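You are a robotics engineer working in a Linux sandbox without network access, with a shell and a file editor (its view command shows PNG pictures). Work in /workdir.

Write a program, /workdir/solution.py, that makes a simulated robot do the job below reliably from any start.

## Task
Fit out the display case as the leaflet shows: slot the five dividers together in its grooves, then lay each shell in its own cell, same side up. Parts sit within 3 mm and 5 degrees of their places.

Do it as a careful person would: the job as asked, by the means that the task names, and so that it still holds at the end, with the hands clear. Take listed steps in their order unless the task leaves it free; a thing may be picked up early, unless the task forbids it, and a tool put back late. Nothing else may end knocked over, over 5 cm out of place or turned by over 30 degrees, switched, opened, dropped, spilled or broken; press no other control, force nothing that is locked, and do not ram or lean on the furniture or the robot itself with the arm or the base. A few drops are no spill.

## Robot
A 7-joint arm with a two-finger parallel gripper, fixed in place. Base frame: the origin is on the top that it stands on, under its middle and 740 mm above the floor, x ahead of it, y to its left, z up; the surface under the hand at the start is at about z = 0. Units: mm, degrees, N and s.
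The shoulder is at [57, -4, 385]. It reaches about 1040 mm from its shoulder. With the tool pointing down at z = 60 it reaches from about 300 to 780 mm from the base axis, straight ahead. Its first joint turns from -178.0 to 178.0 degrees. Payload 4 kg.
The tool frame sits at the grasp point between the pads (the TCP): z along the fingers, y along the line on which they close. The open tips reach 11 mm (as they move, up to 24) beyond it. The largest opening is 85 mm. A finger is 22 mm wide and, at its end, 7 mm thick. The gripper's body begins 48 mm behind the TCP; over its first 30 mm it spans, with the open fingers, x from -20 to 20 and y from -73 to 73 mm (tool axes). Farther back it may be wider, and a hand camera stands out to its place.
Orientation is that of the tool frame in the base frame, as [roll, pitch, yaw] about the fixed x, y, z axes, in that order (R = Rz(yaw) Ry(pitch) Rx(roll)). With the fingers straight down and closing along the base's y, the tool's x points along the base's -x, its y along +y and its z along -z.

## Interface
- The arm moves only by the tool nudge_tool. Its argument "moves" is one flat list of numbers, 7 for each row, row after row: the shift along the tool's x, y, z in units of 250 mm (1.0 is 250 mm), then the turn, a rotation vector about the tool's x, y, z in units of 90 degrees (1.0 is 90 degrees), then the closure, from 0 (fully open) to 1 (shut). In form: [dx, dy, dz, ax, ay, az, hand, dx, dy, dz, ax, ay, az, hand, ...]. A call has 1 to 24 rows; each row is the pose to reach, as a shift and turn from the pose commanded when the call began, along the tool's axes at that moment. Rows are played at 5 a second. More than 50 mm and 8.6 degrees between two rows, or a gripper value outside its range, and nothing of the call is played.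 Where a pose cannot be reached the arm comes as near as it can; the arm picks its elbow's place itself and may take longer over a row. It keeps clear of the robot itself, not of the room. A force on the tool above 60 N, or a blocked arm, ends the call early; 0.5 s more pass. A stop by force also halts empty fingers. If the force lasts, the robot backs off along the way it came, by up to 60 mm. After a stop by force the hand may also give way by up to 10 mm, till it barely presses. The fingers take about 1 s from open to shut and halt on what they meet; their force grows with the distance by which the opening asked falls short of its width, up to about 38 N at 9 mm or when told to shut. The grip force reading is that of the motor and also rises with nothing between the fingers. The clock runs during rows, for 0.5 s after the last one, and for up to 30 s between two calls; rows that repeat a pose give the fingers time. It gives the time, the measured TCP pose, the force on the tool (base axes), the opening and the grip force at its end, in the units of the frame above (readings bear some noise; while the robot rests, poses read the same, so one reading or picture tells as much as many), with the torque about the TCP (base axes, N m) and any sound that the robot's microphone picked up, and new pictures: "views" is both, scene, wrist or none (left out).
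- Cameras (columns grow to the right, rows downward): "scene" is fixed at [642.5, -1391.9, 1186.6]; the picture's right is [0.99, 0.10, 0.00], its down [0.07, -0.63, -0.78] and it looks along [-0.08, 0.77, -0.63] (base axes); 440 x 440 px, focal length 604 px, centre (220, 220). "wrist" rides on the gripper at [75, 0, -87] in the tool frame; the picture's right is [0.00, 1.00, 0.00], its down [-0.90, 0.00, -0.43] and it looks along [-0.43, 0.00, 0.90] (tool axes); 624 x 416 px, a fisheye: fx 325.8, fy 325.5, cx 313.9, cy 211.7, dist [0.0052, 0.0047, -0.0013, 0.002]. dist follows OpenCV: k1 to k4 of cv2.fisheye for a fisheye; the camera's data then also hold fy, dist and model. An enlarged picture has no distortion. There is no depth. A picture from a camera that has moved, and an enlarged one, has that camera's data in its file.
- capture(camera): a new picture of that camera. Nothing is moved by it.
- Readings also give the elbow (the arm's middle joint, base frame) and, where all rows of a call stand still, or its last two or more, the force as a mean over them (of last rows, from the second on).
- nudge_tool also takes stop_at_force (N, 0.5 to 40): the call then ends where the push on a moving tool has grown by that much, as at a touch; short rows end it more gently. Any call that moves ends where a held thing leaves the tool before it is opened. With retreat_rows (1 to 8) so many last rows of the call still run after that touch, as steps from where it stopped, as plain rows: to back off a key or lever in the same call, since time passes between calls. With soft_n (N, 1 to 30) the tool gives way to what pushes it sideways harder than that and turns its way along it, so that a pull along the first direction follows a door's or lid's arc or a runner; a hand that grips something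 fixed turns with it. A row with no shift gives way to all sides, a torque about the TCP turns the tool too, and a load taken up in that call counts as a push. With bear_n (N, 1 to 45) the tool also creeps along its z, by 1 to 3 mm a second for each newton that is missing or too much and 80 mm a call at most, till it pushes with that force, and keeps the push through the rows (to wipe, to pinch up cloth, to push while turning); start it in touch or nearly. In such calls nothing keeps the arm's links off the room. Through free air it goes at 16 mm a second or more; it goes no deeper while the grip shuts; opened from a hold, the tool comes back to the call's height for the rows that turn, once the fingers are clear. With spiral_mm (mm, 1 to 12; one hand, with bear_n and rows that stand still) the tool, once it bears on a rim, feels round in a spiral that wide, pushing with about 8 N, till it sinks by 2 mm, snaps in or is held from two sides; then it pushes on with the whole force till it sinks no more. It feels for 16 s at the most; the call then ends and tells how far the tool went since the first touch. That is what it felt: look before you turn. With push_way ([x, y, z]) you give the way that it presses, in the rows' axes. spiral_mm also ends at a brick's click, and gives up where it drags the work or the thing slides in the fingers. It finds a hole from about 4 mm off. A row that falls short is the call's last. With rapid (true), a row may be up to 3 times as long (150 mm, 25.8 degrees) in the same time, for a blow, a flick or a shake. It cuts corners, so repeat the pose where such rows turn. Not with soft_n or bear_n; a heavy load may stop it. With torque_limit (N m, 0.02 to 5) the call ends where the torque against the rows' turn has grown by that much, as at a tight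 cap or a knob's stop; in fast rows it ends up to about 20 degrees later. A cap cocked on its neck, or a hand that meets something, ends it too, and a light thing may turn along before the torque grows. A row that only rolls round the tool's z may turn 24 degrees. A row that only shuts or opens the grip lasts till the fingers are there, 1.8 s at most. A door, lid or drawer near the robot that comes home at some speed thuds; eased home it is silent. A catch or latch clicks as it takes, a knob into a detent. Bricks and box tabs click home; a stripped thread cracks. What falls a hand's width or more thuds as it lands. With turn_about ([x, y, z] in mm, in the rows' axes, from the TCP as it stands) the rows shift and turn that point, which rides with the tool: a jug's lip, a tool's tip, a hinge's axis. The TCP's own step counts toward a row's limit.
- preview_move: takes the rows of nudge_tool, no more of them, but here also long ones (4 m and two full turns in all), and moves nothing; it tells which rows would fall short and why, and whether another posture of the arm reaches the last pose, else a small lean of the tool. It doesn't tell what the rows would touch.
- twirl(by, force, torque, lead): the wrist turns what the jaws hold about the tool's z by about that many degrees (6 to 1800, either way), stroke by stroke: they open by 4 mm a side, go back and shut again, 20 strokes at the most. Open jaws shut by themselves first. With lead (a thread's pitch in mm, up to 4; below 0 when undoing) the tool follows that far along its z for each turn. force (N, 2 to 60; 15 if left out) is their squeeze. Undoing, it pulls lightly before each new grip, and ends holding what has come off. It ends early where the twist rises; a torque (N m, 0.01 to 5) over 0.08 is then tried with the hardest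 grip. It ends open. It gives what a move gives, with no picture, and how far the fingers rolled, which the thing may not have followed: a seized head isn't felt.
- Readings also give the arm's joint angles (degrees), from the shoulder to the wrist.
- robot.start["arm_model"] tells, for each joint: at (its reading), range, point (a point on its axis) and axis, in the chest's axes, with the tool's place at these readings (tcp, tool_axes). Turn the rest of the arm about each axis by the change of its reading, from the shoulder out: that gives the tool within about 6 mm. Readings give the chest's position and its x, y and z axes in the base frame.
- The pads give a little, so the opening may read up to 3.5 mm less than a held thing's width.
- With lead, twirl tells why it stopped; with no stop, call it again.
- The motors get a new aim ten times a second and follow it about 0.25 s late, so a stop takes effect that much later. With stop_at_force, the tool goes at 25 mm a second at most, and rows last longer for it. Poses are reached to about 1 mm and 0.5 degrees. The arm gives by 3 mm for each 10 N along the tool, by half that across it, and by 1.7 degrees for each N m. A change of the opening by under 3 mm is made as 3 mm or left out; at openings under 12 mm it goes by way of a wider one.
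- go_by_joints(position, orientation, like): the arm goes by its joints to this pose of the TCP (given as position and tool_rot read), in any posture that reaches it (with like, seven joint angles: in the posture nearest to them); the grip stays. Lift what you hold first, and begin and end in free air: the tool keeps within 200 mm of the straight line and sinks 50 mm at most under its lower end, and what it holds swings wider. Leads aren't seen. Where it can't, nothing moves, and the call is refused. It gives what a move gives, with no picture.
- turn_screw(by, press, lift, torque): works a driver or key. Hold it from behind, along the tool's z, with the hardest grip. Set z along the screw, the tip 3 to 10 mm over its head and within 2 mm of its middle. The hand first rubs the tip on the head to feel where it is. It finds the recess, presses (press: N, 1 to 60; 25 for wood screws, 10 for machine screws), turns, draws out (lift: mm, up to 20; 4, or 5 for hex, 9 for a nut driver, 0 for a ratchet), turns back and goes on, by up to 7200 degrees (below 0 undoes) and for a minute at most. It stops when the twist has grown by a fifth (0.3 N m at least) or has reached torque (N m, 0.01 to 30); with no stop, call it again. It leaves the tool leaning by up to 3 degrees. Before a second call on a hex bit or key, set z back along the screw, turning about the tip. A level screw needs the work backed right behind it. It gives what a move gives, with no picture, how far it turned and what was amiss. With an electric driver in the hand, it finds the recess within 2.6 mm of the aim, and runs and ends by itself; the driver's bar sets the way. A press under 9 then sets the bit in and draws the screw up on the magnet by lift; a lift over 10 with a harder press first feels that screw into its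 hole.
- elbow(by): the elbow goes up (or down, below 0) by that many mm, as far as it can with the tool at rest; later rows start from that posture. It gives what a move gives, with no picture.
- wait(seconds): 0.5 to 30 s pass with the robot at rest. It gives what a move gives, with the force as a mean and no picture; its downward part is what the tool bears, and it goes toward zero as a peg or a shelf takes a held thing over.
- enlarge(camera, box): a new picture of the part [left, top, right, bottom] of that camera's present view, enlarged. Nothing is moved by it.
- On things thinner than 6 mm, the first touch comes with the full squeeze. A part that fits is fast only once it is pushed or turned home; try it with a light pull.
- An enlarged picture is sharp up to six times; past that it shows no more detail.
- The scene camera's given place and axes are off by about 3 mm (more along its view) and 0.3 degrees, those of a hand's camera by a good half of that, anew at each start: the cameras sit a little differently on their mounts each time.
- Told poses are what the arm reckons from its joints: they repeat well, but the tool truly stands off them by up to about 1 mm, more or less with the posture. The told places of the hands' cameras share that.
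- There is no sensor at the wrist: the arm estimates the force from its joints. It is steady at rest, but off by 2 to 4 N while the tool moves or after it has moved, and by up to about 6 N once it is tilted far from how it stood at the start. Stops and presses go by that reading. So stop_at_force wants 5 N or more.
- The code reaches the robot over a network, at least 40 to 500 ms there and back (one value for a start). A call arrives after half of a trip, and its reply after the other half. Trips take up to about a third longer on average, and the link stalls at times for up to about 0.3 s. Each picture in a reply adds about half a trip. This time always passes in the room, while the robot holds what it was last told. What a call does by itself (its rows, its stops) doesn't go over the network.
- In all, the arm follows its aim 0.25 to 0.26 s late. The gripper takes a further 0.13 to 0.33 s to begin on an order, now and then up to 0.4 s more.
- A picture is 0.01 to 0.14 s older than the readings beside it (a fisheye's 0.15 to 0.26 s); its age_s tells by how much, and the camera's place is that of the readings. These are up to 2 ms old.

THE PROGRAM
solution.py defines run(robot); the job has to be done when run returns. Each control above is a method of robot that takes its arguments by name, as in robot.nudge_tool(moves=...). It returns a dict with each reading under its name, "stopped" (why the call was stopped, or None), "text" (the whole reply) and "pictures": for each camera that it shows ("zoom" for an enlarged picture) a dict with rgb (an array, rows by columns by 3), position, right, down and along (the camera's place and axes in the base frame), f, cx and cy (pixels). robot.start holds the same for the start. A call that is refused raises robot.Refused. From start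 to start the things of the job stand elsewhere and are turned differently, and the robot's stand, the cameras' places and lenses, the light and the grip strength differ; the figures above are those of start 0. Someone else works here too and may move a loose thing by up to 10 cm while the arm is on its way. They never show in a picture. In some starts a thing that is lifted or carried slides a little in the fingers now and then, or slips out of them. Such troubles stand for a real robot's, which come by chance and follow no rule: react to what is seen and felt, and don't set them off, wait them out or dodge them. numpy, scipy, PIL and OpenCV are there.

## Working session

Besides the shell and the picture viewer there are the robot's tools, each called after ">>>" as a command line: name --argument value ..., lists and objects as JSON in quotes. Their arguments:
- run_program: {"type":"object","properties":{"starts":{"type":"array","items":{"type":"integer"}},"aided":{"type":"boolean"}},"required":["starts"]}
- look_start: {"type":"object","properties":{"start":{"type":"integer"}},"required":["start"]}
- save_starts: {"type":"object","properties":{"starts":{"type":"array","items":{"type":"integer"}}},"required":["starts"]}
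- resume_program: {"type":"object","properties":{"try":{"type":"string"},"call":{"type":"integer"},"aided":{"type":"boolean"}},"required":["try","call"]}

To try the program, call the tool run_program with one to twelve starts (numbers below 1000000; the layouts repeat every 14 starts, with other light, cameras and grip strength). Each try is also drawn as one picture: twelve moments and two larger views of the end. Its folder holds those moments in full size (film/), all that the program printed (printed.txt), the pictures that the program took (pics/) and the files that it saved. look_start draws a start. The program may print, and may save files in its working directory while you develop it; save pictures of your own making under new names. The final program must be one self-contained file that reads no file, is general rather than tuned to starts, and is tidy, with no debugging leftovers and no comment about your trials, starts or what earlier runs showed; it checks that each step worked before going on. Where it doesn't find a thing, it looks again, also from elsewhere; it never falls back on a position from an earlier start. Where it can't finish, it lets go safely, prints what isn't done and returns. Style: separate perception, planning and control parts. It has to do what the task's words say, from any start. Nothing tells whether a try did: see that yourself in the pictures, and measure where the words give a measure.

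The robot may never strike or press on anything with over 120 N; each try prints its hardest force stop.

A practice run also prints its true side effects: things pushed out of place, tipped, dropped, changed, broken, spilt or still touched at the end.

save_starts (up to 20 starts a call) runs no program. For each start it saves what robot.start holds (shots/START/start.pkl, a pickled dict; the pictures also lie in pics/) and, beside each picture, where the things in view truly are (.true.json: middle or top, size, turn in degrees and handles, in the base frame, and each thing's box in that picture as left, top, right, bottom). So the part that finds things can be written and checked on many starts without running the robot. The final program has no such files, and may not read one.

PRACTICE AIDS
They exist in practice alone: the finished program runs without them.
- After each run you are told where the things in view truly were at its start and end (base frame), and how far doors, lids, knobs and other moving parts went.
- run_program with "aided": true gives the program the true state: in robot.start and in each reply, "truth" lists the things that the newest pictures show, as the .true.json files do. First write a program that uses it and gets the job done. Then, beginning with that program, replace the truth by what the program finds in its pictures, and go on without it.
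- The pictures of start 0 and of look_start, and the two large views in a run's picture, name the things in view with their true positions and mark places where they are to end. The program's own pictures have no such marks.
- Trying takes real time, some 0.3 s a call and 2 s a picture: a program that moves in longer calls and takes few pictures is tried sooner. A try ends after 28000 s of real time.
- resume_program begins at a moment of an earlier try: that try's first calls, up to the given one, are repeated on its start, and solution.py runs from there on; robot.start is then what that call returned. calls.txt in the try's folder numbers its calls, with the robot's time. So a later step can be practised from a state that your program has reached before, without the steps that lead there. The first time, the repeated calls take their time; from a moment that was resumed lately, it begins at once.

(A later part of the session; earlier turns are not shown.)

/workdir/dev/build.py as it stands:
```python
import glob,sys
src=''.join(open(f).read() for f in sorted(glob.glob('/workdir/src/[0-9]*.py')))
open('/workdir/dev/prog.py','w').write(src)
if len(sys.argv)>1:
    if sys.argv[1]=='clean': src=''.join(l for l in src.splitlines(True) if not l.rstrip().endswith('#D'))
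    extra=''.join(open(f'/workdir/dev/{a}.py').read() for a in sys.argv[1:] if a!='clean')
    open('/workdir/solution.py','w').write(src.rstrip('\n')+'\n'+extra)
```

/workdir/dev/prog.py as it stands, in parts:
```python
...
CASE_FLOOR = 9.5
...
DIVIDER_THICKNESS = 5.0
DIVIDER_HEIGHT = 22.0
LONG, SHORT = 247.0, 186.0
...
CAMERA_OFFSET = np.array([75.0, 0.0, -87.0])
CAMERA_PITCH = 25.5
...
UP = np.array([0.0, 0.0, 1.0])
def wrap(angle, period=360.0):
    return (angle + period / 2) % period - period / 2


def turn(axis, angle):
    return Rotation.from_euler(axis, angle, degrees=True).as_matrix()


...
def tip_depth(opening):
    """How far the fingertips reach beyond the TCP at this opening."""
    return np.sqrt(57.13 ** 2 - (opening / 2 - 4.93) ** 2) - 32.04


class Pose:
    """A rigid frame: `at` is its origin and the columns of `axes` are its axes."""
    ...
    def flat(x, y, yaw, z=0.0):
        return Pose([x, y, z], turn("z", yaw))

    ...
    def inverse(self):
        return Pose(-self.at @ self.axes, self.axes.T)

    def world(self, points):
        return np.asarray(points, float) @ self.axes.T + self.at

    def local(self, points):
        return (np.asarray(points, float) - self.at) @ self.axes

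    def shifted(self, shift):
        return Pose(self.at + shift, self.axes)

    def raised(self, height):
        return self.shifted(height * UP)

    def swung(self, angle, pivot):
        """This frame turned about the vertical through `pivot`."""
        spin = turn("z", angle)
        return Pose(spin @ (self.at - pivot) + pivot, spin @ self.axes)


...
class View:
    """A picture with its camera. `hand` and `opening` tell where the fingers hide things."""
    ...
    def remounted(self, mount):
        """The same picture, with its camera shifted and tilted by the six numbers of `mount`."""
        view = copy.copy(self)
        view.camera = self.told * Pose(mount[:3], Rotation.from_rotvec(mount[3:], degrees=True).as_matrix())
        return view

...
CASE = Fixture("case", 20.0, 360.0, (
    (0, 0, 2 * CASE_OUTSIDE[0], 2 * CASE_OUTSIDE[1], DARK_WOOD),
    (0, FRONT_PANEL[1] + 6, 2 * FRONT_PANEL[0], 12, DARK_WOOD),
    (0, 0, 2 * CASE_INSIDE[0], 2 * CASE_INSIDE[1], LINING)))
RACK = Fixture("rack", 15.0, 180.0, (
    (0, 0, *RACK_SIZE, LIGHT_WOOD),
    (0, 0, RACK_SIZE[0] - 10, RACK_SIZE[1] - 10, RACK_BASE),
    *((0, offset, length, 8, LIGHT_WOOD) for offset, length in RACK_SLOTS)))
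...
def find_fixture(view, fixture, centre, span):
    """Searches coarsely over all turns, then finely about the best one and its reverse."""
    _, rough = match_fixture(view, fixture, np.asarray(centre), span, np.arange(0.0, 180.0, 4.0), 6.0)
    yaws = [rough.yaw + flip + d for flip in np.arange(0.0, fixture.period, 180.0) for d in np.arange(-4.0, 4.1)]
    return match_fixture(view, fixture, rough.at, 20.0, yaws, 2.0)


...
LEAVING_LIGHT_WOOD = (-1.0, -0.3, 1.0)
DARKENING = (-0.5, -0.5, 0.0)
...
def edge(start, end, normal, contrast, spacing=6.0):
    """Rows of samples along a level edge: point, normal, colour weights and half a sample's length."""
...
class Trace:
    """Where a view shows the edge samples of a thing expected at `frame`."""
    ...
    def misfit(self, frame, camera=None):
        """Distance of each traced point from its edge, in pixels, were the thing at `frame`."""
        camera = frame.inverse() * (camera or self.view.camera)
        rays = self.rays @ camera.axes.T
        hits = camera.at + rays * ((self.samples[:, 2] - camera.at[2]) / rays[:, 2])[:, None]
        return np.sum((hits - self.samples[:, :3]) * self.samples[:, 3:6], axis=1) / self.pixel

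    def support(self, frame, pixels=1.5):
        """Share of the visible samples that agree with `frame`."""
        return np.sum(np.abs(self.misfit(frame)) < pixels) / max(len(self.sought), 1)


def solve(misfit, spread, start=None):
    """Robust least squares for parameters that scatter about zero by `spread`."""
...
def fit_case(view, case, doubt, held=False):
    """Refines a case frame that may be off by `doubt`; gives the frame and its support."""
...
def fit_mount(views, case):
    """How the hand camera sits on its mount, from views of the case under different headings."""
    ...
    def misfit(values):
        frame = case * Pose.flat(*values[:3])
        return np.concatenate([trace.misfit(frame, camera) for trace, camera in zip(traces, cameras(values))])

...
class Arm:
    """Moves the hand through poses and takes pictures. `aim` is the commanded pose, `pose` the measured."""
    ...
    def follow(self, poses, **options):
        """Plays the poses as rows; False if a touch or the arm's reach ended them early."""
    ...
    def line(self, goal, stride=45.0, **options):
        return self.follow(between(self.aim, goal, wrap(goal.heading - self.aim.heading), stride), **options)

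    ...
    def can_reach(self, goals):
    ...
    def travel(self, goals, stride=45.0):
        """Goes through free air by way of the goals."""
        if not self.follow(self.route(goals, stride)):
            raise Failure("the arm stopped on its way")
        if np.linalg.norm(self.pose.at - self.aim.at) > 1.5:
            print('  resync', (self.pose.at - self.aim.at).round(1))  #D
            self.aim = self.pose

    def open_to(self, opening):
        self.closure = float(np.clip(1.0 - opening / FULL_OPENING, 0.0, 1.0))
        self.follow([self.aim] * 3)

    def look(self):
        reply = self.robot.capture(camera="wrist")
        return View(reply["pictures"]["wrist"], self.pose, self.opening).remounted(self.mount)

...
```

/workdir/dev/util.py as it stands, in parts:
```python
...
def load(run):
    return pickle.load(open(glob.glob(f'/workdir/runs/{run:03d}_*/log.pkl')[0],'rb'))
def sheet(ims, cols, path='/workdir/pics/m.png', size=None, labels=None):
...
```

```bash
cd /workdir/runs; for s in 101 104 111; do cut -c1-230 012_start$s/out.txt; done
```

```text
[0 0s] 0.7315168380737305 [477.02212729 -50.15157124   0.        ] -46.0 [ -5.   34.6 -41.4  84.9  23.6  69.5 140.4]
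[3 6s] [-49.1   9.3 -15.6 112.  -27.   56.5  92.4] 800.2
[3 6s] 0.8541730046272278 [472.85546941 -48.95884437   0.        ] -45.000000000000014
[3 6s] 0.8478260869565217 [474.22335575 -47.43075725   0.        ] -45.208394081187926
[3 6s] rack 0.723027229309082 [240.03364879 185.76268424   0.        ] 133.0
[3 6s] tray 0.40851321816444397 [ 673.0573178  -256.12444555    0.        ] 135.0
[6 9s] -90 [-43.3  42.8 -27.4 124.6 -37.1   8.2 105.2] 696.0 [-0.32  0.03  0.  ]
[9 12s] -90 [  4.6  34.2  16.1 110.9 -15.   37.1  65.7] 732.1 [ 0.08 -0.17 -0.1 ]
[12 16s] 180 [ 20.5  38.5  40.1 111.6 -36.   43.3  -4.4] 712.0 [0.08 0.13 0.  ]
[15 20s] 90 [ 33.   47.9  62.7 112.3 -53.4  55.2 -78.3] 663.1 [-0.22  0.03  0.2 ]
[18 24s] 180 [ 37.1  35.7  40.3 130.  -32.5   5.5 -18.8] 724.1 [-0.22 -0.07  0.2 ]
[21 28s] -90 [-11.8  34.   -7.4 110.7   7.3  35.5  44.4] 734.0 [-0.22  0.33 -0.2 ]
[21 28s] mount [ 1.45  1.96 -0.14  0.05 -1.   -1.78  0.05  0.08  0.09  0.14  0.24 -0.08 -0.13 -0.15  0.09 -0.04 -0.29  0.03  0.13  0.07  0.06 -0.03  0.03  0.06 -0.09  0.1  -0.05] 0.18
[21 28s] [476.63496528 -47.08384304   0.        ] -45.350077338329264
[22 28s] d 0
[25 34s] rack 0.3030450642108917 [225.27469653 210.21744802   0.        ] 43.0 [-25.6  31.4 -51.2 129.8   0.1  38.5 109.9] 746.0
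[30 41s] cmd [0.1  0.25] 0.05 got [0.1 1.2 0.3] 0.0 err [-0.4   0.22  0.34] 0.01
[31 42s] cmd [-0.39  0.27] 0.07 got [ 0.  -0.1  0. ] 0.0 err [-0.01 -0.16  0.34] -0.06
[32 43s] cmd [-0.16  0.17] 0.05 got [-0.3  0.  -0.3] 0.0 err [-0.15 -0.33  0.04] -0.11
[33 44s] cmd [0.09 0.01] 0.08 got [-0.2  0.1 -0.5] 0.0 err [-0.43 -0.24 -0.46] -0.2
[34 46s] cmd [-0.22 -0.05] -0.07 got [ 0.1 -0.1  0. ] 0.0 err [-0.11 -0.29 -0.46] -0.12
[35 47s] cmd [0.18 0.01] -0.04 got [ 0.3 -0.1  0.9] 0.0 err [ 0.01 -0.4   0.44] -0.08
[36 48s] cmd [-0.23 -0.08] 0.0 got [-0.7  0.3 -0.7] -0.0 err [-0.46 -0.02 -0.26] -0.08
[37 49s] cmd [-0.08  0.39] 0.15 got [0.1 0.  0.3] 0.0 err [-0.28 -0.41  0.04] -0.23
[38 50s] cmd [-0.81 -0.57] -0.03 got [-0.8 -0.3  0.5] 0.0 err [-0.26 -0.15  0.54] -0.2
[39 52s] cmd [-0.13  0.06] 0.03 got [ 0.1  0.1 -0.4] 0.0 err [-0.04 -0.11  0.14] -0.24
[40 53s] cmd [ 0.64 -0.33] -0.06 got [ 0.6  0.  -0.2] 0.0 err [-0.07  0.22 -0.06] -0.18
[41 54s] cmd [0.61 0.19] 0.1 got [-0.1 -0.2 -0.1] 0.5 err [-0.78 -0.17 -0.16] 0.22
[42 55s] cmd [-0.15 -0.49] 0.03 got [ 0.4 -1.1  0.5] 0.0 err [-0.23 -0.78  0.34] 0.19
[43 57s] cmd [ 0.03 -0.37] -0.1 got [-0.2  0.2 -0.4] 0.0 err [-0.46 -0.21 -0.06] 0.3
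[45 58s] tray view True
[48 63s] [-45.5  57.6 -19.7  62.8  -9.9  57.3  85. ] 612.0
[49 63s] tray view True
[52 65s] [-45.7  63.  -19.8  65.3  -9.4  49.6  87.7] 578.1
[0 0s] 0.6967220306396484 [382.82755003 286.24572843   0.        ] 6.000000000000001 [ 65.7  35.5  -6.   82.9   4.   61.7 107.5]
[3 4s] [ 22.7  11.1  11.  109.5 -31.9  60.7 100.1] 797.1
[3 4s] 0.836410403251648 [375.144588   283.18185884   0.        ] 7.0
[3 4s] 0.822463768115942 [375.16207854 285.23766719   0.        ] 7.100373672401675
[3 4s] rack 0.6628826856613159 [ 33.09227955 305.23644885   0.        ] 2.0
[3 4s] tray 0.3653518557548523 [661.16207854 295.23766719   0.        ] 0.0
[6 8s] -90 [ 21.2  39.9  -5.1 122.1 -64.7  22.9 133.8] 707.9 [-0.46 -0.14 -0.3 ]
[9 10s] -90 [ 66.2  38.   35.8 110.1 -32.7  42.2  85.7] 714.2 [-0.06  0.36 -0.4 ]
[12 14s] 180 [ 79.2  46.4  58.5 110.6 -50.5  53.4  12.1] 670.9 [-0.06  0.26 -0.1 ]
[15 18s] 90 [ 85.9  57.8  76.  110.8 -62.7  67.7 -67.5] 604.1 [ 0.34 -0.04 -0.1 ]
[18 22s] 180 [ 87.3  37.2  44.7 129.6 -64.1   8.4  16.8] 716.9 [-0.06 -0.04 -0.1 ]
[21 26s] -90 [ 56.2  35.4  20.6 109.5 -19.1  38.7  73. ] 726.1 [-0.26 -0.14 -0.5 ]
[21 26s] mount [-0.86 -0.26 -0.08 -1.95  0.11 -0.   -0.08  0.11  0.03 -0.22  0.04 -0.19  0.04 -0.09  0.08  0.19  0.12  0.1  -0.02  0.21  0.04  0.09 -0.29  0.15 -0.06  0.   -0.13] 0.19
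[21 26s] [374.33744991 284.87122464   0.        ] 7.021715594611181
[22 26s] d 0
[25 32s] rack 0.4826495349407196 [ 27.1876549  302.60998649   0.        ] 2.0 [ 54.5  25.8 -15.1 123.7 -24.4  44.3 132.7] 763.9
[30 35s] cmd [0.1  0.25] 0.05 got [0.2 0.1 0.2] -0.04 err [ 0.03  0.3  -0.86] -0.03
[31 36s] cmd [-0.39  0.27] 0.07 got [-0.5  0.1  0.1] 0.0 err [-0.08  0.13 -0.76] -0.1
[32 38s] cmd [-0.16  0.17] 0.05 got [ 0.4  0.3 -0.1] 0.0 err [ 0.49  0.25 -0.86] -0.16
[33 39s] cmd [0.09 0.01] 0.08 got [-0.2 -0.1  0.3] 0.0 err [ 0.2   0.14 -0.56] -0.24
[34 40s] cmd [-0.22 -0.05] -0.07 got [-0.2 -0.3  0. ] 0.0 err [ 0.22 -0.11 -0.56] -0.17
[35 41s] cmd [0.18 0.01] -0.04 got [0.1 0.  0. ] 0.0 err [ 0.14 -0.12 -0.56] -0.12
[36 42s] cmd [-0.23 -0.08] 0.0 got [-0.2 -0.2  0. ] 0.0 err [ 0.17 -0.24 -0.56] -0.12
[37 44s] cmd [-0.08  0.39] 0.15 got [-0.2  0.6  0.2] 0.0 err [ 0.06 -0.03 -0.36] -0.27
[38 45s] cmd [-0.81 -0.57] -0.03 got [-0.8 -1.   0.4] 0.0 err [ 0.07 -0.46  0.04] -0.25
[39 46s] cmd [-0.13  0.06] 0.03 got [ 0.  -0.1 -0.2] 0.0 err [ 0.2  -0.63 -0.16] -0.28
[40 47s] cmd [ 0.64 -0.33] -0.06 got [0.8 0.7 0. ] 0.0 err [ 0.36  0.4  -0.16] -0.22
[41 48s] cmd [0.61 0.19] 0.1 got [ 0.3 -0.5 -0.1] 0.0 err [ 0.05 -0.29 -0.26] -0.32
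[42 49s] cmd [-0.15 -0.49] 0.03 got [-0.3 -0.2  0.1] 0.5 err [-0.1   0.01 -0.16] 0.15
[43 50s] cmd [ 0.03 -0.37] -0.1 got [ 0.   0.  -0.5] 0.0 err [-0.13  0.37 -0.66] 0.25
[45 52s] tray view True
[48 56s] [ 17.4  57.6  12.5  59.5 -39.1  67.4 103.1] 609.1
[49 56s] tray view True
[52 57s] [ 17.2  63.2  11.7  61.3 -41.4  61.2 107.4] 574.0
[0 0s] 0.7147120833396912 [377.93020101 286.00121835   0.        ] -2.0 [ 28.5  38.6 -13.8  82.8   9.9  59.8 135.5]
[3 5s] [ 11.5   7.3  -3.2 114.2 -30.1  54.6  89.8] 802.0
[3 5s] 0.8066981434822083 [369.86162036 296.07223569   0.        ] -2.0
[3 5s] 0.6992753623188406 [370.70265188 298.21491455   0.        ] -2.3289978866294794
[3 5s] rack 0.678317666053772 [ 76.63285289 302.2161329    0.        ] -2.0
[3 5s] tray 0.35758844017982483 [662.70265188 298.21491455   0.        ] 0.0
[6 8s] -90 [  9.6  42.4 -26.1 125.1 -59.3   5.3 118.9] 697.9 [-0.9  -0.41  0.4 ]
[9 11s] -90 [ 61.4  36.4  26.  108.9 -23.8  39.9  66.2] 721.9 [ 0.1  -0.71  0.1 ]
[12 16s] 180 [ 76.4  43.2  50.4 109.4 -44.3  49.1  -4.9] 687.9 [ 0.3  -0.01 -0.3 ]
[15 20s] 90 [ 85.5  53.5  69.7 109.7 -58.3  62.1 -82.9] 630.0 [-0.1   0.09  0.6 ]
[18 24s] 180 [ 94.9  41.8  51.5 125.1 -42.5  15.2 -18. ] 695.0 [ 0.4  -0.51  0.6 ]
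[21 28s] -90 [ 51.2  35.   10.8 108.  -10.   38.1  53.4] 729.1 [ 0.3  -0.21  0.6 ]
[21 28s] mount [ 0.29 -2.39  0.08  0.09  1.68  1.86 -0.09  0.05 -0.07  0.11  0.58 -0.11 -0.14 -0.18  0.26  0.   -0.02  0.11  0.14 -0.08 -0.25 -0.24 -0.02  0.1   0.12 -0.26  0.03] 0.18
[21 28s] [370.89414547 295.8176436    0.        ] -2.2452726678740147
[22 28s] d 0
[25 34s] rack 0.32103145122528076 [ 47.81594486 273.3456883    0.        ] 89.00000000000001 [ 37.   28.7 -28.6 121.9 -14.4  44.2 125.4] 754.8
[26 36s]   STOP None time_s: 36.5
position: [96.7, 291.3, 173.0]
tool_rot: [-179.5, -25.2, 129.8]
wrist_force: [1.5, -0.1, 0.3]
ft_torque: [0.15, -0.03, 0.02]
gripper_width: 20.4
gripper_force: 0.1
joint angles: [23.9, 34.3, -45.1, 144.9, -45.9, -0.1, 114.3]
elbow: [275.8, 87.9, 735.2]
out of reach, approached as far as [ 96.7 291.3 173. ] [ 88.  282.1 132.7]
[26 36s] Traceback (most recent call last):
  File "solution.py", line 580, in run
    try: _run(rec)
         ~~~~^^^^^
  File "solution.py", line 544, in run
    arm.travel([g.raised(90)]); arm.look(); arm.travel([g.raised(30)]); arm.look()
    ~~~~~~~~~~^^^^^^^^^^^^^^^^
  File "solution.py", line 490, in travel
    raise Failure("the arm stopped on its way")
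<run_path>.Failure: the arm stopped on its way
[26 36s] 
```

```bash
cd /workdir/dev; cat > rl.py <<'E'
from prog import *
import pickle,glob
np.set_printoptions(suppress=True,linewidth=200)
def L(run,s): return pickle.load(open(glob.glob(f'/workdir/runs/{run:03d}_start{s}/log.pkl')[0],'rb'))
def pose(r): return Pose(r['position'],turn('xyz',r['tool_rot']))
def rv(R): return Rotation.from_matrix(R).as_rotvec(degrees=True)
def view(log,i,mount=np.zeros(6)):
    n,k,r=log[i]; j=i
    while 'position' not in log[j][2]: j-=1
    p=r['pictures']; pic=p.get('zoom') or p.get('wrist')
    return View(pic,pose(log[j][2]),log[j][2]['gripper_width']).remounted(np.array(mount))
E
cat > v4.py <<'E'
from rl import *
for s in (101,104):
    log=L(12,s); prev=None
    for i,(n,k,r) in enumerate(log):
        if n=='nudge_tool':
            p=pose(r)
            if 30<=i<=43:
                d=prev.inverse()*p; m=np.array(k['moves'][-7:])
                print(i,'cmd',(m[:3]*250).round(2),(m[3:6]*90).round(2),'got',d.at.round(2),rv(d.axes).round(2),r['tool_rot'],r['joint angles'])
            prev=p
E
python3 v4.py
```

```text
30 cmd [-0.22  0.11 -0.1 ] [ 0.02  0.   -0.04] got [-0.68  0.81 -0.65] [-0.  -0.1 -0. ] [179.9, -24.8, -136.9] [25.6, 60.5, -43.6, 115.9, 41.4, 49.0, 126.3]
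31 cmd [0.09 0.47 0.04] [ 0.03  0.   -0.06] got [ 0.06 -0.07  0.03] [0. 0. 0.] [179.9, -24.8, -136.9] [25.5, 60.5, -43.6, 115.9, 41.4, 49.0, 126.3]
32 cmd [-0.    0.24 -0.  ] [ 0.02  0.   -0.05] got [0.07 0.2  0.36] [0. 0. 0.] [179.9, -24.8, -136.9] [25.6, 60.5, -43.6, 116.0, 41.5, 48.9, 126.2]
33 cmd [-0.06 -0.05 -0.03] [ 0.03  0.   -0.07] got [-0.14  0.21  0.49] [0. 0. 0.] [179.9, -24.8, -136.9] [25.6, 60.6, -43.6, 115.9, 41.5, 48.9, 126.1]
34 cmd [0.18 0.12 0.08] [-0.03 -0.    0.07] got [-0.   -0.14 -0.  ] [0. 0. 0.] [179.9, -24.8, -136.9] [25.6, 60.6, -43.6, 115.9, 41.5, 48.9, 126.1]
35 cmd [-0.13 -0.11 -0.06] [-0.02 -0.    0.04] got [ 0.24 -0.28 -0.88] [0. 0. 0.] [179.9, -24.8, -136.9] [25.5, 60.5, -43.7, 115.9, 41.5, 49.0, 126.1]
36 cmd [0.2  0.1  0.09] [ 0.  0. -0.] got [-0.02  0.7   0.77] [0.  0.1 0. ] [179.9, -24.9, -136.9] [25.6, 60.6, -43.7, 115.9, 41.6, 48.9, 126.0]
37 cmd [-0.19  0.34 -0.09] [ 0.06 -0.   -0.14] got [ 0.06 -0.07 -0.3 ] [0. 0. 0.] [179.9, -24.9, -136.9] [25.6, 60.6, -43.7, 115.9, 41.6, 49.0, 126.0]
38 cmd [0.89 0.15 0.41] [-0.01  0.    0.02] got [ 0.93  0.33 -0.12] [-0.  -0.1 -0. ] [179.9, -24.8, -136.9] [25.6, 60.6, -43.8, 116.1, 41.6, 48.9, 125.9]
39 cmd [0.04 0.13 0.02] [ 0.01 -0.   -0.03] got [-0.3  0.   0.3] [0. 0. 0.] [179.9, -24.8, -136.9] [25.6, 60.6, -43.8, 116.1, 41.7, 48.8, 125.8]
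40 cmd [-0.21 -0.68 -0.1 ] [-0.02  0.    0.05] got [-0.48 -0.41 -0.  ] [0. 0. 0.] [179.9, -24.8, -136.9] [25.5, 60.7, -43.8, 116.0, 41.6, 49.0, 126.0]
41 cmd [-0.53 -0.28 -0.24] [ 0.04 -0.   -0.09] got [ 0.15 -0.08  0.18] [ 0.21  0.1  -0.45] [179.9, -24.9, -136.4] [25.6, 60.7, -43.9, 115.9, 41.8, 49.2, 126.2]
42 cmd [ 0.41 -0.25  0.19] [ 0.01  0.   -0.02] got [ 0.64 -1.07 -0.26] [0. 0. 0.] [179.9, -24.9, -136.4] [25.5, 60.7, -43.9, 116.1, 41.8, 49.2, 126.2]
43 cmd [ 0.21 -0.29  0.1 ] [-0.04  0.    0.09] got [-0.16  0.28  0.37] [0. 0. 0.] [179.9, -24.9, -136.4] [25.5, 60.7, -43.9, 116.0, 41.9, 49.2, 126.2]
30 cmd [-0.1   0.24 -0.05] [ 0.02  0.   -0.04] got [-0.1   0.09 -0.27] [-0.1  0.  -0. ] [179.8, -25.2, -177.9] [60.6, 51.2, -20.6, 123.2, -28.9, 16.9, 135.4]
31 cmd [0.35 0.29 0.16] [ 0.03  0.   -0.06] got [0.49 0.12 0.12] [0. 0. 0.] [179.8, -25.2, -177.9] [61.8, 50.8, -19.1, 123.3, -32.7, 17.5, 139.1]
32 cmd [0.14 0.18 0.07] [ 0.02  0.   -0.05] got [-0.41  0.29 -0.08] [0. 0. 0.] [179.8, -25.2, -177.9] [61.7, 50.9, -19.1, 123.2, -32.5, 17.6, 138.9]
33 cmd [-0.08  0.01 -0.04] [ 0.03  0.   -0.07] got [ 0.31 -0.09 -0.19] [0. 0. 0.] [179.8, -25.2, -177.9] [61.7, 50.8, -19.2, 123.3, -32.3, 17.5, 138.7]
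34 cmd [ 0.2  -0.04  0.09] [-0.03  0.    0.07] got [ 0.19 -0.29  0.09] [0. 0. 0.] [179.8, -25.2, -177.9] [61.7, 50.8, -19.3, 123.3, -32.2, 17.5, 138.5]
35 cmd [-0.16  0.01 -0.08] [-0.02 -0.    0.04] got [-0.09 -0.   -0.04] [0. 0. 0.] [179.8, -25.2, -177.9] [61.6, 50.9, -19.4, 123.3, -32.0, 17.4, 138.4]
36 cmd [ 0.22 -0.07  0.1 ] [ 0.  0. -0.] got [ 0.19 -0.19  0.09] [0. 0. 0.] [179.8, -25.2, -177.9] [61.5, 50.9, -19.5, 123.3, -31.9, 17.4, 138.2]
37 cmd [0.06 0.39 0.03] [ 0.06  0.   -0.14] got [ 0.25  0.61 -0.1 ] [0. 0. 0.] [179.8, -25.2, -177.9] [61.6, 50.9, -19.5, 123.2, -31.7, 17.4, 138.0]
38 cmd [ 0.76 -0.53  0.35] [-0.01  0.    0.02] got [ 0.93 -0.97 -0.01] [0. 0. 0.] [179.8, -25.2, -177.9] [61.6, 50.9, -19.7, 123.4, -31.6, 17.2, 137.8]
39 cmd [0.11 0.07 0.05] [ 0.01  0.   -0.03] got [-0.08 -0.1   0.18] [0. 0. 0.] [179.8, -25.2, -177.9] [61.5, 50.9, -19.7, 123.4, -31.5, 17.2, 137.7]
40 cmd [-0.56 -0.36 -0.26] [-0.02 -0.    0.05] got [-0.75  0.67 -0.35] [0. 0. 0.] [179.8, -25.2, -177.9] [61.5, 50.9, -19.7, 123.3, -31.3, 17.3, 137.6]
41 cmd [-0.56  0.17 -0.26] [ 0.04  0.   -0.09] got [-0.3  -0.51 -0.03] [0. 0. 0.] [179.8, -25.2, -177.9] [61.3, 50.9, -19.8, 123.4, -31.1, 17.2, 137.5]
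42 cmd [ 0.16 -0.49  0.07] [ 0.01  0.   -0.02] got [ 0.32 -0.19  0.04] [ 0.21  0.   -0.45] [179.8, -25.2, -177.4] [61.4, 50.9, -19.7, 123.2, -30.6, 17.6, 137.4]
43 cmd [-0.02 -0.37 -0.01] [-0.04  0.    0.09] got [-0.21 -0.    0.45] [0. 0. 0.] [179.8, -25.2, -177.4] [61.3, 51.0, -19.8, 123.2, -30.5, 17.5, 137.3]
```

```bash
cd /workdir/dev; cat > v4.py <<'E'
from rl import *
for s in (101,104,111):
    log=L(12,s); print(s,log[0][2]['tool_rot'],log[0][2]['position'])
    aim=pose(log[0][2])
    for i,(n,k,r) in enumerate(log):
        if n=='nudge_tool':
            m=np.array(k['moves'][-7:]); aim=aim*Pose(m[:3]*250,Rotation.from_rotvec(m[3:6]*90,degrees=True).as_matrix())
            if s==111 and i>24: break
            if s==101 or not 29<i<44: print(i,Rotation.from_matrix(aim.axes).as_euler('xyz',degrees=True).round(2),r['tool_rot'],aim.at.round(2),r['position'])
E
python3 v4.py
```

```text
101 [180.0, 0.0, -180.0] [517.4, 165.9, 316.4]
1 [180.   0. 180.] [179.9, 0.1, -180.0] [517.4 165.9 360. ] [517.3, 165.6, 360.5]
2 [180.  -25.5  44. ] [-179.9, -25.4, 44.0] [426.5  -98.94 359.19] [426.2, -99.8, 359.5]
4 [180.   -25.    44.79] [180.0, -24.9, 44.8] [474.22 -47.43 130.  ] [473.6, -47.0, 130.1]
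5 [180.   -25.    44.79] [-180.0, -25.0, 44.7] [474.22 -47.43 130.  ] [473.9, -47.4, 130.0]
7 [180.     0.    44.79] [-179.9, 0.0, 44.6] [474.22 -47.43 170.  ] [473.4, -47.9, 170.1]
8 [180.     0.    44.79] [-179.9, 0.1, 44.7] [474.22 -47.43 170.  ] [474.3, -47.6, 169.9]
10 [180.     0.   -45.21] [-179.9, 0.2, -45.4] [474.22 -47.43 170.  ] [474.4, -47.1, 170.3]
11 [180.     0.   -45.21] [-180.0, 0.1, -45.2] [474.22 -47.43 170.  ] [474.3, -47.3, 170.0]
13 [-180.     -0.   -135.21] [-179.8, 0.0, -135.3] [474.22 -47.43 170.  ] [474.1, -47.7, 170.2]
14 [-180.     -0.   -135.21] [-179.9, 0.1, -135.1] [474.22 -47.43 170.  ] [474.0, -47.4, 170.2]
16 [180.   -25.   -45.21] [179.9, -25.1, -44.8] [474.22 -47.43 170.  ] [474.3, -47.4, 170.3]
17 [180.   -25.   -45.21] [180.0, -25.1, -45.0] [474.22 -47.43 170.  ] [474.0, -47.5, 170.2]
19 [-180.      0.     44.79] [179.8, 0.0, 44.8] [474.22 -47.43 170.  ] [474.0, -47.1, 169.5]
20 [-180.      0.     44.79] [179.7, -0.1, 44.6] [474.22 -47.43 170.  ] [474.0, -47.1, 169.8]
23 [180.  -25.5 133. ] [180.0, -25.6, 133.0] [260.66 163.65 219.19] [259.9, 163.9, 219.6]
24 [180.  -25.5 133. ] [180.0, -25.6, 133.1] [260.66 163.65 219.19] [260.1, 162.9, 219.2]
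26 [ 180.  -25. -137.] [179.9, -24.9, -136.7] [191.09 233.04 132.66] [191.0, 233.1, 131.9]
28 [ 180.  -25. -137.] [179.9, -24.9, -136.9] [191.09 233.04  72.66] [190.7, 232.3, 72.7]
30 [ 180.    -25.   -136.95] [179.9, -24.8, -136.9] [191.2  233.28  72.66] [190.8, 233.5, 73.0]
31 [ 180.    -25.   -136.88] [179.9, -24.8, -136.9] [190.81 233.56  72.66] [190.8, 233.4, 73.0]
32 [ 180.    -25.   -136.83] [179.9, -24.8, -136.9] [190.65 233.73  72.66] [190.5, 233.4, 72.7]
33 [ 180.    -25.   -136.75] [179.9, -24.8, -136.9] [190.73 233.74  72.66] [190.3, 233.5, 72.2]
34 [ 180.    -25.   -136.82] [179.9, -24.8, -136.9] [190.51 233.69  72.66] [190.4, 233.4, 72.2]
35 [ 180.    -25.   -136.86] [179.9, -24.8, -136.9] [190.69 233.7   72.66] [190.7, 233.3, 73.1]
36 [ 180.    -25.   -136.86] [179.9, -24.9, -136.9] [190.46 233.62  72.66] [190.0, 233.6, 72.4]
37 [ 180.    -25.   -136.71] [179.9, -24.9, -136.9] [190.38 234.01  72.66] [190.1, 233.6, 72.7]
38 [-180.    -25.   -136.74] [179.9, -24.8, -136.9] [189.56 233.45  72.66] [189.3, 233.3, 73.2]
39 [ 180.   -25.  -136.7] [179.9, -24.8, -136.9] [189.44 233.51  72.66] [189.4, 233.4, 72.8]
40 [ 180.    -25.   -136.76] [179.9, -24.8, -136.9] [190.07 233.18  72.66] [190.0, 233.4, 72.6]
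41 [ 180.    -25.   -136.66] [179.9, -24.9, -136.4] [190.68 233.37  72.66] [189.9, 233.2, 72.5]
42 [ 180.    -25.   -136.64] [179.9, -24.9, -136.4] [190.53 232.88  72.66] [190.3, 232.1, 73.0]
43 [ 180.    -25.   -136.74] [179.9, -24.9, -136.4] [190.56 232.51  72.66] [190.1, 232.3, 72.6]
44 [ 180.  -25. -137.] [179.9, -24.6, -136.9] [191.09 233.04 192.66] [190.9, 232.6, 192.7]
46 [-180.    -25.     44.65] [-179.7, -25.2, 44.6] [ 650.86 -278.05  189.45] [651.4, -278.4, 188.4]
50 [-180.    -25.     44.65] [179.8, -25.1, 44.7] [ 650.86 -278.05  119.45] [650.8, -278.3, 119.4]
104 [180.0, 0.0, -180.0] [242.3, 486.4, 269.9]
1 [180.   0. 180.] [179.9, 0.0, -180.0] [242.3 486.4 360. ] [242.5, 486.2, 360.2]
2 [180.  -25.5  96. ] [179.9, -25.5, 95.9] [390.17 216.39 359.19] [390.2, 216.3, 358.9]
4 [180.  -25.   97.1] [-179.9, -25.0, 97.3] [375.16 285.24 130.  ] [374.5, 285.1, 129.4]
5 [180.  -25.   97.1] [-179.9, -25.0, 97.3] [375.16 285.24 130.  ] [374.7, 285.1, 129.7]
7 [180.    0.   97.1] [180.0, -0.3, 96.9] [375.16 285.24 170.  ] [375.2, 285.6, 169.8]
8 [180.    0.   97.1] [180.0, -0.2, 97.0] [375.16 285.24 170.  ] [375.1, 285.6, 169.6]
10 [180.    0.    7.1] [-179.9, -0.1, 6.9] [375.16 285.24 170.  ] [374.9, 285.5, 169.7]
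11 [180.    0.    7.1] [-179.8, 0.0, 7.1] [375.16 285.24 170.  ] [375.1, 285.5, 169.9]
13 [180.    0.  -82.9] [180.0, 0.2, -83.1] [375.16 285.24 170.  ] [375.6, 285.1, 170.0]
14 [180.    0.  -82.9] [-179.9, 0.1, -82.9] [375.16 285.24 170.  ] [375.5, 285.2, 169.9]
16 [180.  -25.    7.1] [179.8, -24.9, 7.5] [375.16 285.24 170.  ] [375.0, 285.2, 169.8]
17 [180.  -25.    7.1] [179.9, -24.8, 7.3] [375.16 285.24 170.  ] [375.1, 285.2, 169.9]
19 [180.    0.   97.1] [-179.8, 0.1, 97.2] [375.16 285.24 170.  ] [374.6, 285.1, 169.5]
20 [180.    0.   97.1] [-179.8, 0.1, 97.0] [375.16 285.24 170.  ] [374.9, 285.1, 169.5]
23 [-180.   -25.5 -178. ] [179.9, -25.4, -177.8] [ 63.31 306.29 219.19] [63.3, 306.0, 219.1]
24 [-180.   -25.5 -178. ] [179.9, -25.4, -178.0] [ 63.31 306.29 219.19] [63.3, 306.2, 218.9]
26 [-180.  -25. -178.] [180.0, -25.2, -177.9] [ 16.36 342.26 132.66] [16.0, 342.5, 132.3]
28 [-180.  -25. -178.] [179.9, -25.2, -177.9] [ 16.36 342.26  72.66] [16.3, 342.7, 71.6]
44 [-180.  -25. -178.] [179.8, -24.7, -178.0] [ 16.36 342.26 192.66] [16.8, 342.0, 192.9]
46 [180.   -25.    97.02] [-179.9, -25.1, 97.1] [664.98 264.27 189.45] [664.7, 264.5, 189.7]
50 [180.   -25.    97.02] [-179.8, -25.1, 97.1] [664.98 264.27 119.45] [664.4, 264.6, 119.6]
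111 [-180.0, 0.0, 179.9] [482.2, 315.1, 247.9]
1 [180.    0.  179.9] [179.9, 0.0, 179.9] [482.2 315.1 360. ] [481.8, 315.4, 360.2]
2 [180.  -25.5  88. ] [-179.9, -25.7, 87.6] [375.48 215.8  359.19] [375.2, 215.2, 359.3]
4 [180.   -25.    87.67] [-179.8, -25.1, 87.7] [370.7  298.21 130.  ] [369.6, 297.5, 130.1]
5 [180.   -25.    87.67] [-179.9, -25.2, 87.7] [370.7  298.21 130.  ] [369.8, 297.8, 130.4]
7 [180.    -0.    87.67] [179.9, -0.2, 87.6] [370.7  298.21 170.  ] [370.3, 297.6, 170.5]
8 [180.    -0.    87.67] [179.9, -0.1, 87.6] [370.7  298.21 170.  ] [370.8, 297.5, 170.1]
10 [-180.      0.     -2.33] [-179.9, -0.1, -2.3] [370.7  298.21 170.  ] [371.0, 298.1, 169.6]
11 [-180.      0.     -2.33] [-179.9, -0.1, -2.3] [370.7  298.21 170.  ] [371.0, 298.2, 169.7]
13 [-180.      0.    -92.33] [-179.7, 0.0, -92.5] [370.7  298.21 170.  ] [370.7, 298.0, 170.7]
14 [-180.      0.    -92.33] [-179.7, 0.0, -92.3] [370.7  298.21 170.  ] [370.6, 298.3, 170.6]
16 [-180.    -25.     -2.33] [179.9, -25.1, -2.3] [370.7  298.21 170.  ] [370.9, 297.5, 170.6]
17 [-180.    -25.     -2.33] [179.9, -25.1, -2.5] [370.7  298.21 170.  ] [371.1, 297.7, 170.6]
19 [180.     0.    87.67] [-179.9, 0.2, 87.9] [370.7  298.21 170.  ] [371.1, 297.5, 170.5]
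20 [180.     0.    87.67] [-179.9, 0.2, 87.8] [370.7  298.21 170.  ] [371.0, 298.0, 170.6]
23 [180.  -25.5 178. ] [-179.8, -25.3, 177.9] [106.85 301.16 219.19] [106.5, 300.0, 219.5]
24 [180.  -25.5 178. ] [-179.9, -25.6, 177.9] [106.85 301.16 219.19] [106.7, 300.1, 219.4]
```

```bash
cd /workdir/dev; cat > v4.py <<'E'
from rl import *
from util import sheet
log=L(12,104)
ims=[view(log,i).rgb for i in (3,25,27,29,47,51)]
sheet(ims,2,labels=(3,25,27,29,47,51))
E
python3 v4.py
```

```text
(no output)
```

View /workdir/pics/m.png

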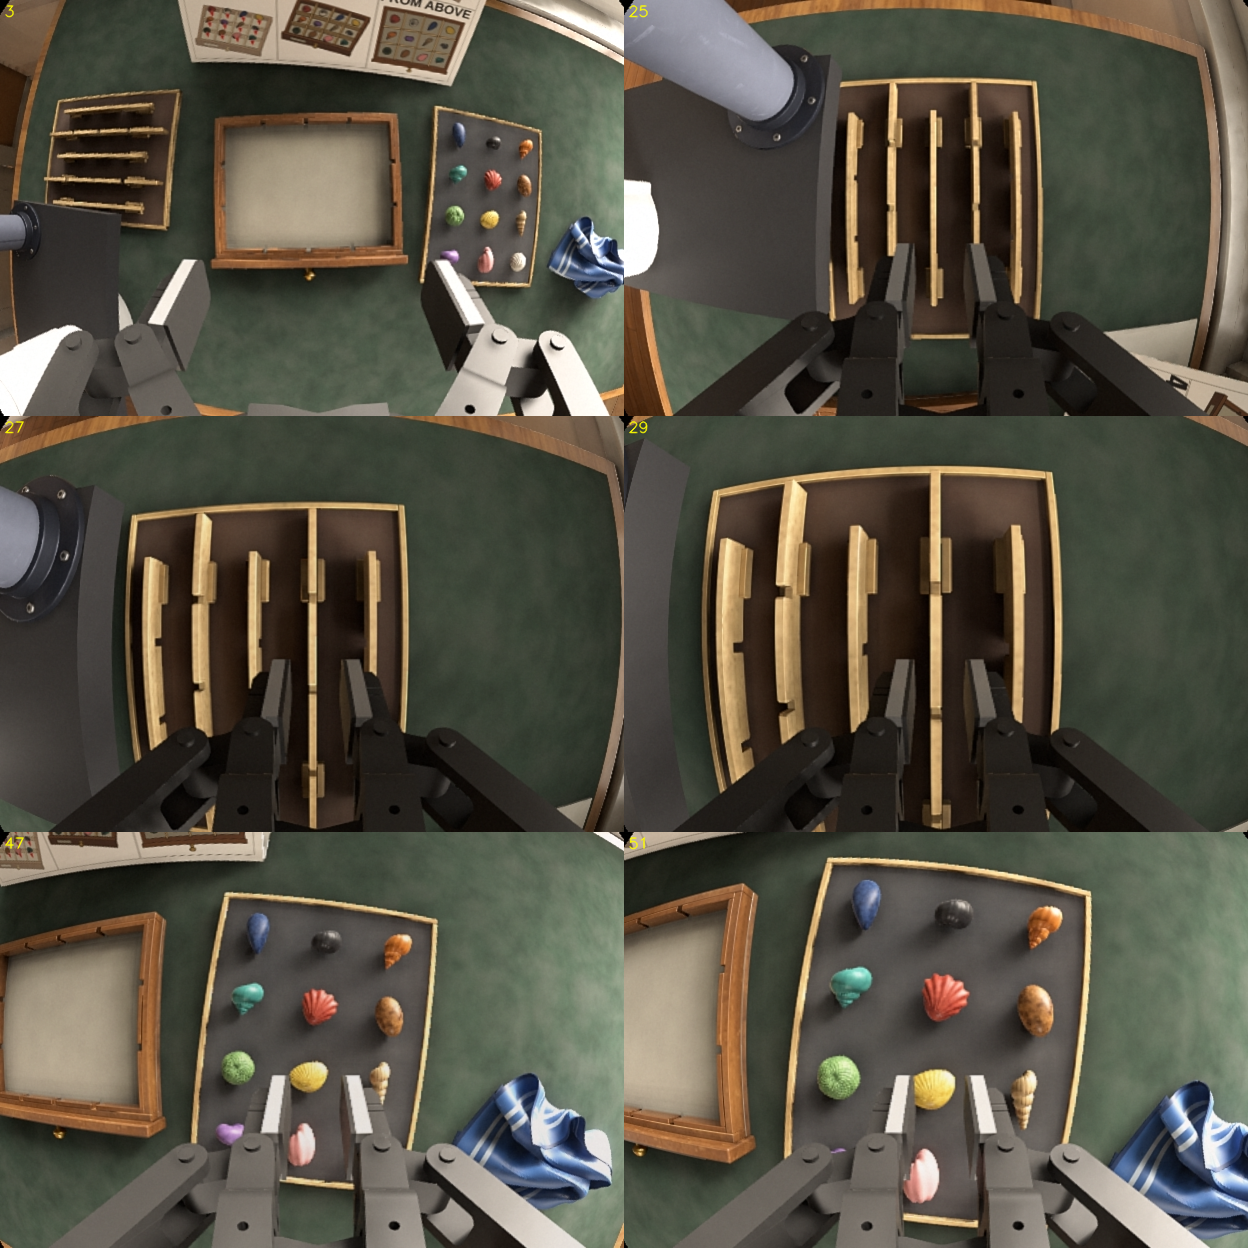

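```bash
cd /workdir/src; cat > 26_divider.py <<'E'

# ---------------------------------------------------------------------------------------------
# Perception: dividers (frame: origin in the middle of the top face, x along it)
# ---------------------------------------------------------------------------------------------

def divider_sides(length):
    half, side = length / 2 - 2.0, DIVIDER_THICKNESS / 2
    return np.vstack([edge((-half, sign * side, 0), (half, sign * side, 0), (0, sign), LEAVING_LIGHT_WOOD, 4.0)
                      for sign in (-1, 1)])


def divider_end(length, sign):
    return edge((sign * length / 2, -1.5, 0), (sign * length / 2, 1.5, 0), (sign, 0), DARKENING, 1.0)


def fit_divider(view, divider, length, doubt):
    """Refines a divider's frame sideways and in yaw; gives the frame and its support."""
    values = np.zeros(2)
    for reach in [r for r in (12.0, 4.0) if r <= 3.0 * doubt] + [1.5, 1.0]:
        trace = Trace(view, divider * Pose.flat(0, *values), divider_sides(length), reach)
        values = solve(lambda v: trace.misfit(divider * Pose.flat(0, *v)), [doubt, doubt / 2], values)
    divider = divider * Pose.flat(0, *values)
    return divider, trace.support(divider) * min(1.0, len(trace.sought) / 20)


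def end_offset(view, divider, length, sign, reach):
    """How far along itself the divider lies from its frame, by one end; None if that is not seen."""
    trace = Trace(view, divider, divider_end(length, sign), reach)
    if len(trace.samples) < 2:
        return None
    return sign * float(np.median(trace.misfit(divider) * trace.pixel))

E
cat > /workdir/dev/x2.py <<'E'


def camera_over(point, height, heading, lean=CAMERA_PITCH):
    hand = Pose.hand([0, 0, 0], heading, lean)
    return hand.shifted(np.array([point[0], point[1], height]) - hand.world(CAMERA_OFFSET))

def divider_grip(div, s, lean, depth=10.0):
    return Pose.hand(div.world([s, 0, -depth]), div.yaw, lean) * Pose([0, 0, -tip_depth(5)])

def settle(arm, goal, hold, length):
    def errs():
        d = (goal * hold).inverse() * (arm.pose * hold)
        return d.at[0], d.at[1], np.radians(d.yaw) * length / 2
    for k in range(10):
        a, b, c = errs()
        if abs(a) < .4 and abs(b) + abs(c) < .3: break
        if abs(c) > .2:
            far = goal.swung((1.5 + .13 * k) * (-1) ** k, goal.at)
        else:
            far = goal.shifted((goal * hold).axes @ [1.3 + .17 * k, 1.3 + .11 * k, 0] * (-1) ** k)
        base = arm.pose; off = arm.aim.inverse()
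        arm.follow([far, goal, goal])
    print('   settled', k, np.round(errs(), 2))

def run(robot):
    arm = Arm(robot)
    score, case = find_fixture(View(robot.start['pictures']['scene']), CASE, [300, 0], 650)
    arm.line(arm.aim.raised(max(0, 360 - arm.aim.at[2])))
    arm.travel([camera_over(case.world([0, -40, 0]), 470, case.yaw - 90)])
    top = arm.look()
    score, case = find_fixture(top, CASE, case.at, 80)
    case, sup = fit_case(top, case, 4)
    views = []
    for h, lean, z in ((90, 0, 170), (180, 15, 150), (-90, 0, 170), (-90, 25, 130)):
        arm.travel([Pose.hand(case.at + z * UP, case.yaw + h, lean)]); arm.follow([arm.aim])
        views.append(arm.look())
    arm.mount, case = fit_mount(views, case); print(case.at, case.yaw)
    s, rack = find_fixture(top.remounted(arm.mount), RACK, case.at, 500); print('rack', s, rack.at, rack.yaw)
    yaw = case.yaw + wrap(rack.yaw - case.yaw, 180); rack = Pose.flat(*rack.at[:2], yaw)
    arm.open_to(20)
    T = CASE_FLOOR + DIVIDER_HEIGHT
    jobs = [(40, LONG, Pose.flat(0, 30.5, 180, T)), (-40, LONG, Pose.flat(0, -30.5, 180, T)),
            (80, SHORT, Pose.flat(61, 0, -90, T)), (0, SHORT, Pose.flat(0, 0, -90, T)), (-80, SHORT, Pose.flat(-61, 0, -90, T))]
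    for off, length, slot in jobs:
        div = rack * Pose([0, off, 30])
        opts = [(-35, 20), (-25, 25), (-15, 30), (-15, 35)] if length == LONG else [(-5, 15), (-5, 20), (0, 25), (0, 30), (5, 35)]
        for s, lean in opts + [(52, 20), (60, 25), (70, 30), (78, 30), (78, 35)]:
            g = divider_grip(div, s, lean)
            if arm.can_reach([g.raised(100), g.raised(40), g]): break
        print('DIVIDER', off, 'grip', s, lean)
        arm.travel([arm.aim.raised(max(0, 130 - arm.aim.at[2])), g.raised(80)]); v = arm.look()
        d2, sup = fit_divider(v, div, length, 4); e = end_offset(v, d2, length, -1, 8)
        print(' seen', (div.inverse() * d2).at.round(2), round(wrap(d2.yaw - div.yaw), 2), sup, e); div = d2
        if e is not None and length == SHORT: div = div * Pose([e, 0, 0])
        g = divider_grip(div, s, lean); arm.travel([g.raised(25)]); v = arm.look()
        d2, sup = fit_divider(v, div, length, 1.5); e = end_offset(v, d2, length, -1, 6)
        print(' seen', (div.inverse() * d2).at.round(2), round(wrap(d2.yaw - div.yaw), 2), sup, e); div = d2
        g = divider_grip(div, s, lean); ok = arm.line(g, 8, stop_at_force=10)
        arm.open_to(0); print(' gripped', ok, arm.opening, arm.force, arm.joints)
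        h = arm.pose.inverse() * div; x = h.axes[:, 0] * [1, 0, 1]; x /= np.linalg.norm(x)
        hold = Pose(h.at * [1, 0, 1], np.column_stack([x, [0, 1, 0], np.cross(x, [0, 1, 0])]))
        def held(v, hold, doubt, reach):
            d, sup = fit_divider(v, arm.pose * hold, length, doubt); e = end_offset(v, d, length, -1, reach)
            d = d * Pose([e or 0, 0, 0]); n = arm.pose.inverse() * d; c = hold.inverse() * n
            print('   held', c.at.round(2), round(c.yaw, 3), round(sup, 2), e is not None, arm.opening, arm.force)
            return n
        arm.line(g.raised(28), 10); hold = held(arm.look(), hold, 1, 6)
        mid = (rack * Pose([0, 0, 58])).shifted(0) * hold.inverse()
        goal = case * slot * hold.inverse()
        way = [mid, mid.raised(50)] if off == -80 else [arm.aim.raised(50)]
        over = (case * Pose.flat(0, -20, 0, T + 80)) * hold.inverse()
        arm.travel(way + [over, goal.raised(80)]); v = arm.look()
        c2, sup = fit_case(v, case, 2, True); print('  case', (case.inverse() * c2).at.round(2), round(wrap(c2.yaw - case.yaw), 2), round(sup, 2), arm.joints); case = c2
        hold = held(v, hold, 1, 6)
        hover = 21 if length == LONG else 25
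        arm.travel([(case * slot * hold.inverse()).raised(hover)], 20)
        for k in range(4):
            v = arm.look()
            c2, sup = fit_case(v, case, 0.6, True); print('  case', (case.inverse() * c2).at.round(2), round(wrap(c2.yaw - case.yaw), 2), round(sup, 2)); case = c2
            hold = held(v, hold, .5, 3)
            d = (case * slot).inverse() * arm.pose * hold
            print('  error', d.at.round(2), round(np.radians(d.yaw) * length / 2, 2))
            if abs(d.at[0]) < .5 and abs(d.at[1]) + abs(np.radians(d.yaw) * length / 2) < .4: break
            settle(arm, (case * slot * hold.inverse()).raised(hover), hold, length)
        z0 = (case * slot).local((arm.pose * hold).at)[2]
        for z in (12, 4, 0):
            ok = arm.line(arm.aim.raised(z - z0), 4, stop_at_force=8); z0 = z
            v = arm.look(); held(v, hold, .5, 5)
            d = (case * slot).inverse() * arm.pose * hold
            print('  down', ok, d.at.round(2), round(np.radians(d.yaw) * length / 2, 2))
            if not ok: break
        arm.open_to(16); arm.line(arm.aim.raised(70), 20); arm.look()
        arm.open_to(20)
    arm.travel([camera_over(case.world([-50, -70, 0]), 280, case.yaw - 90)]); arm.open_to(85); arm.look()
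E
cd ../dev; python3 build.py x2 harness
```

```text
(no output)
```

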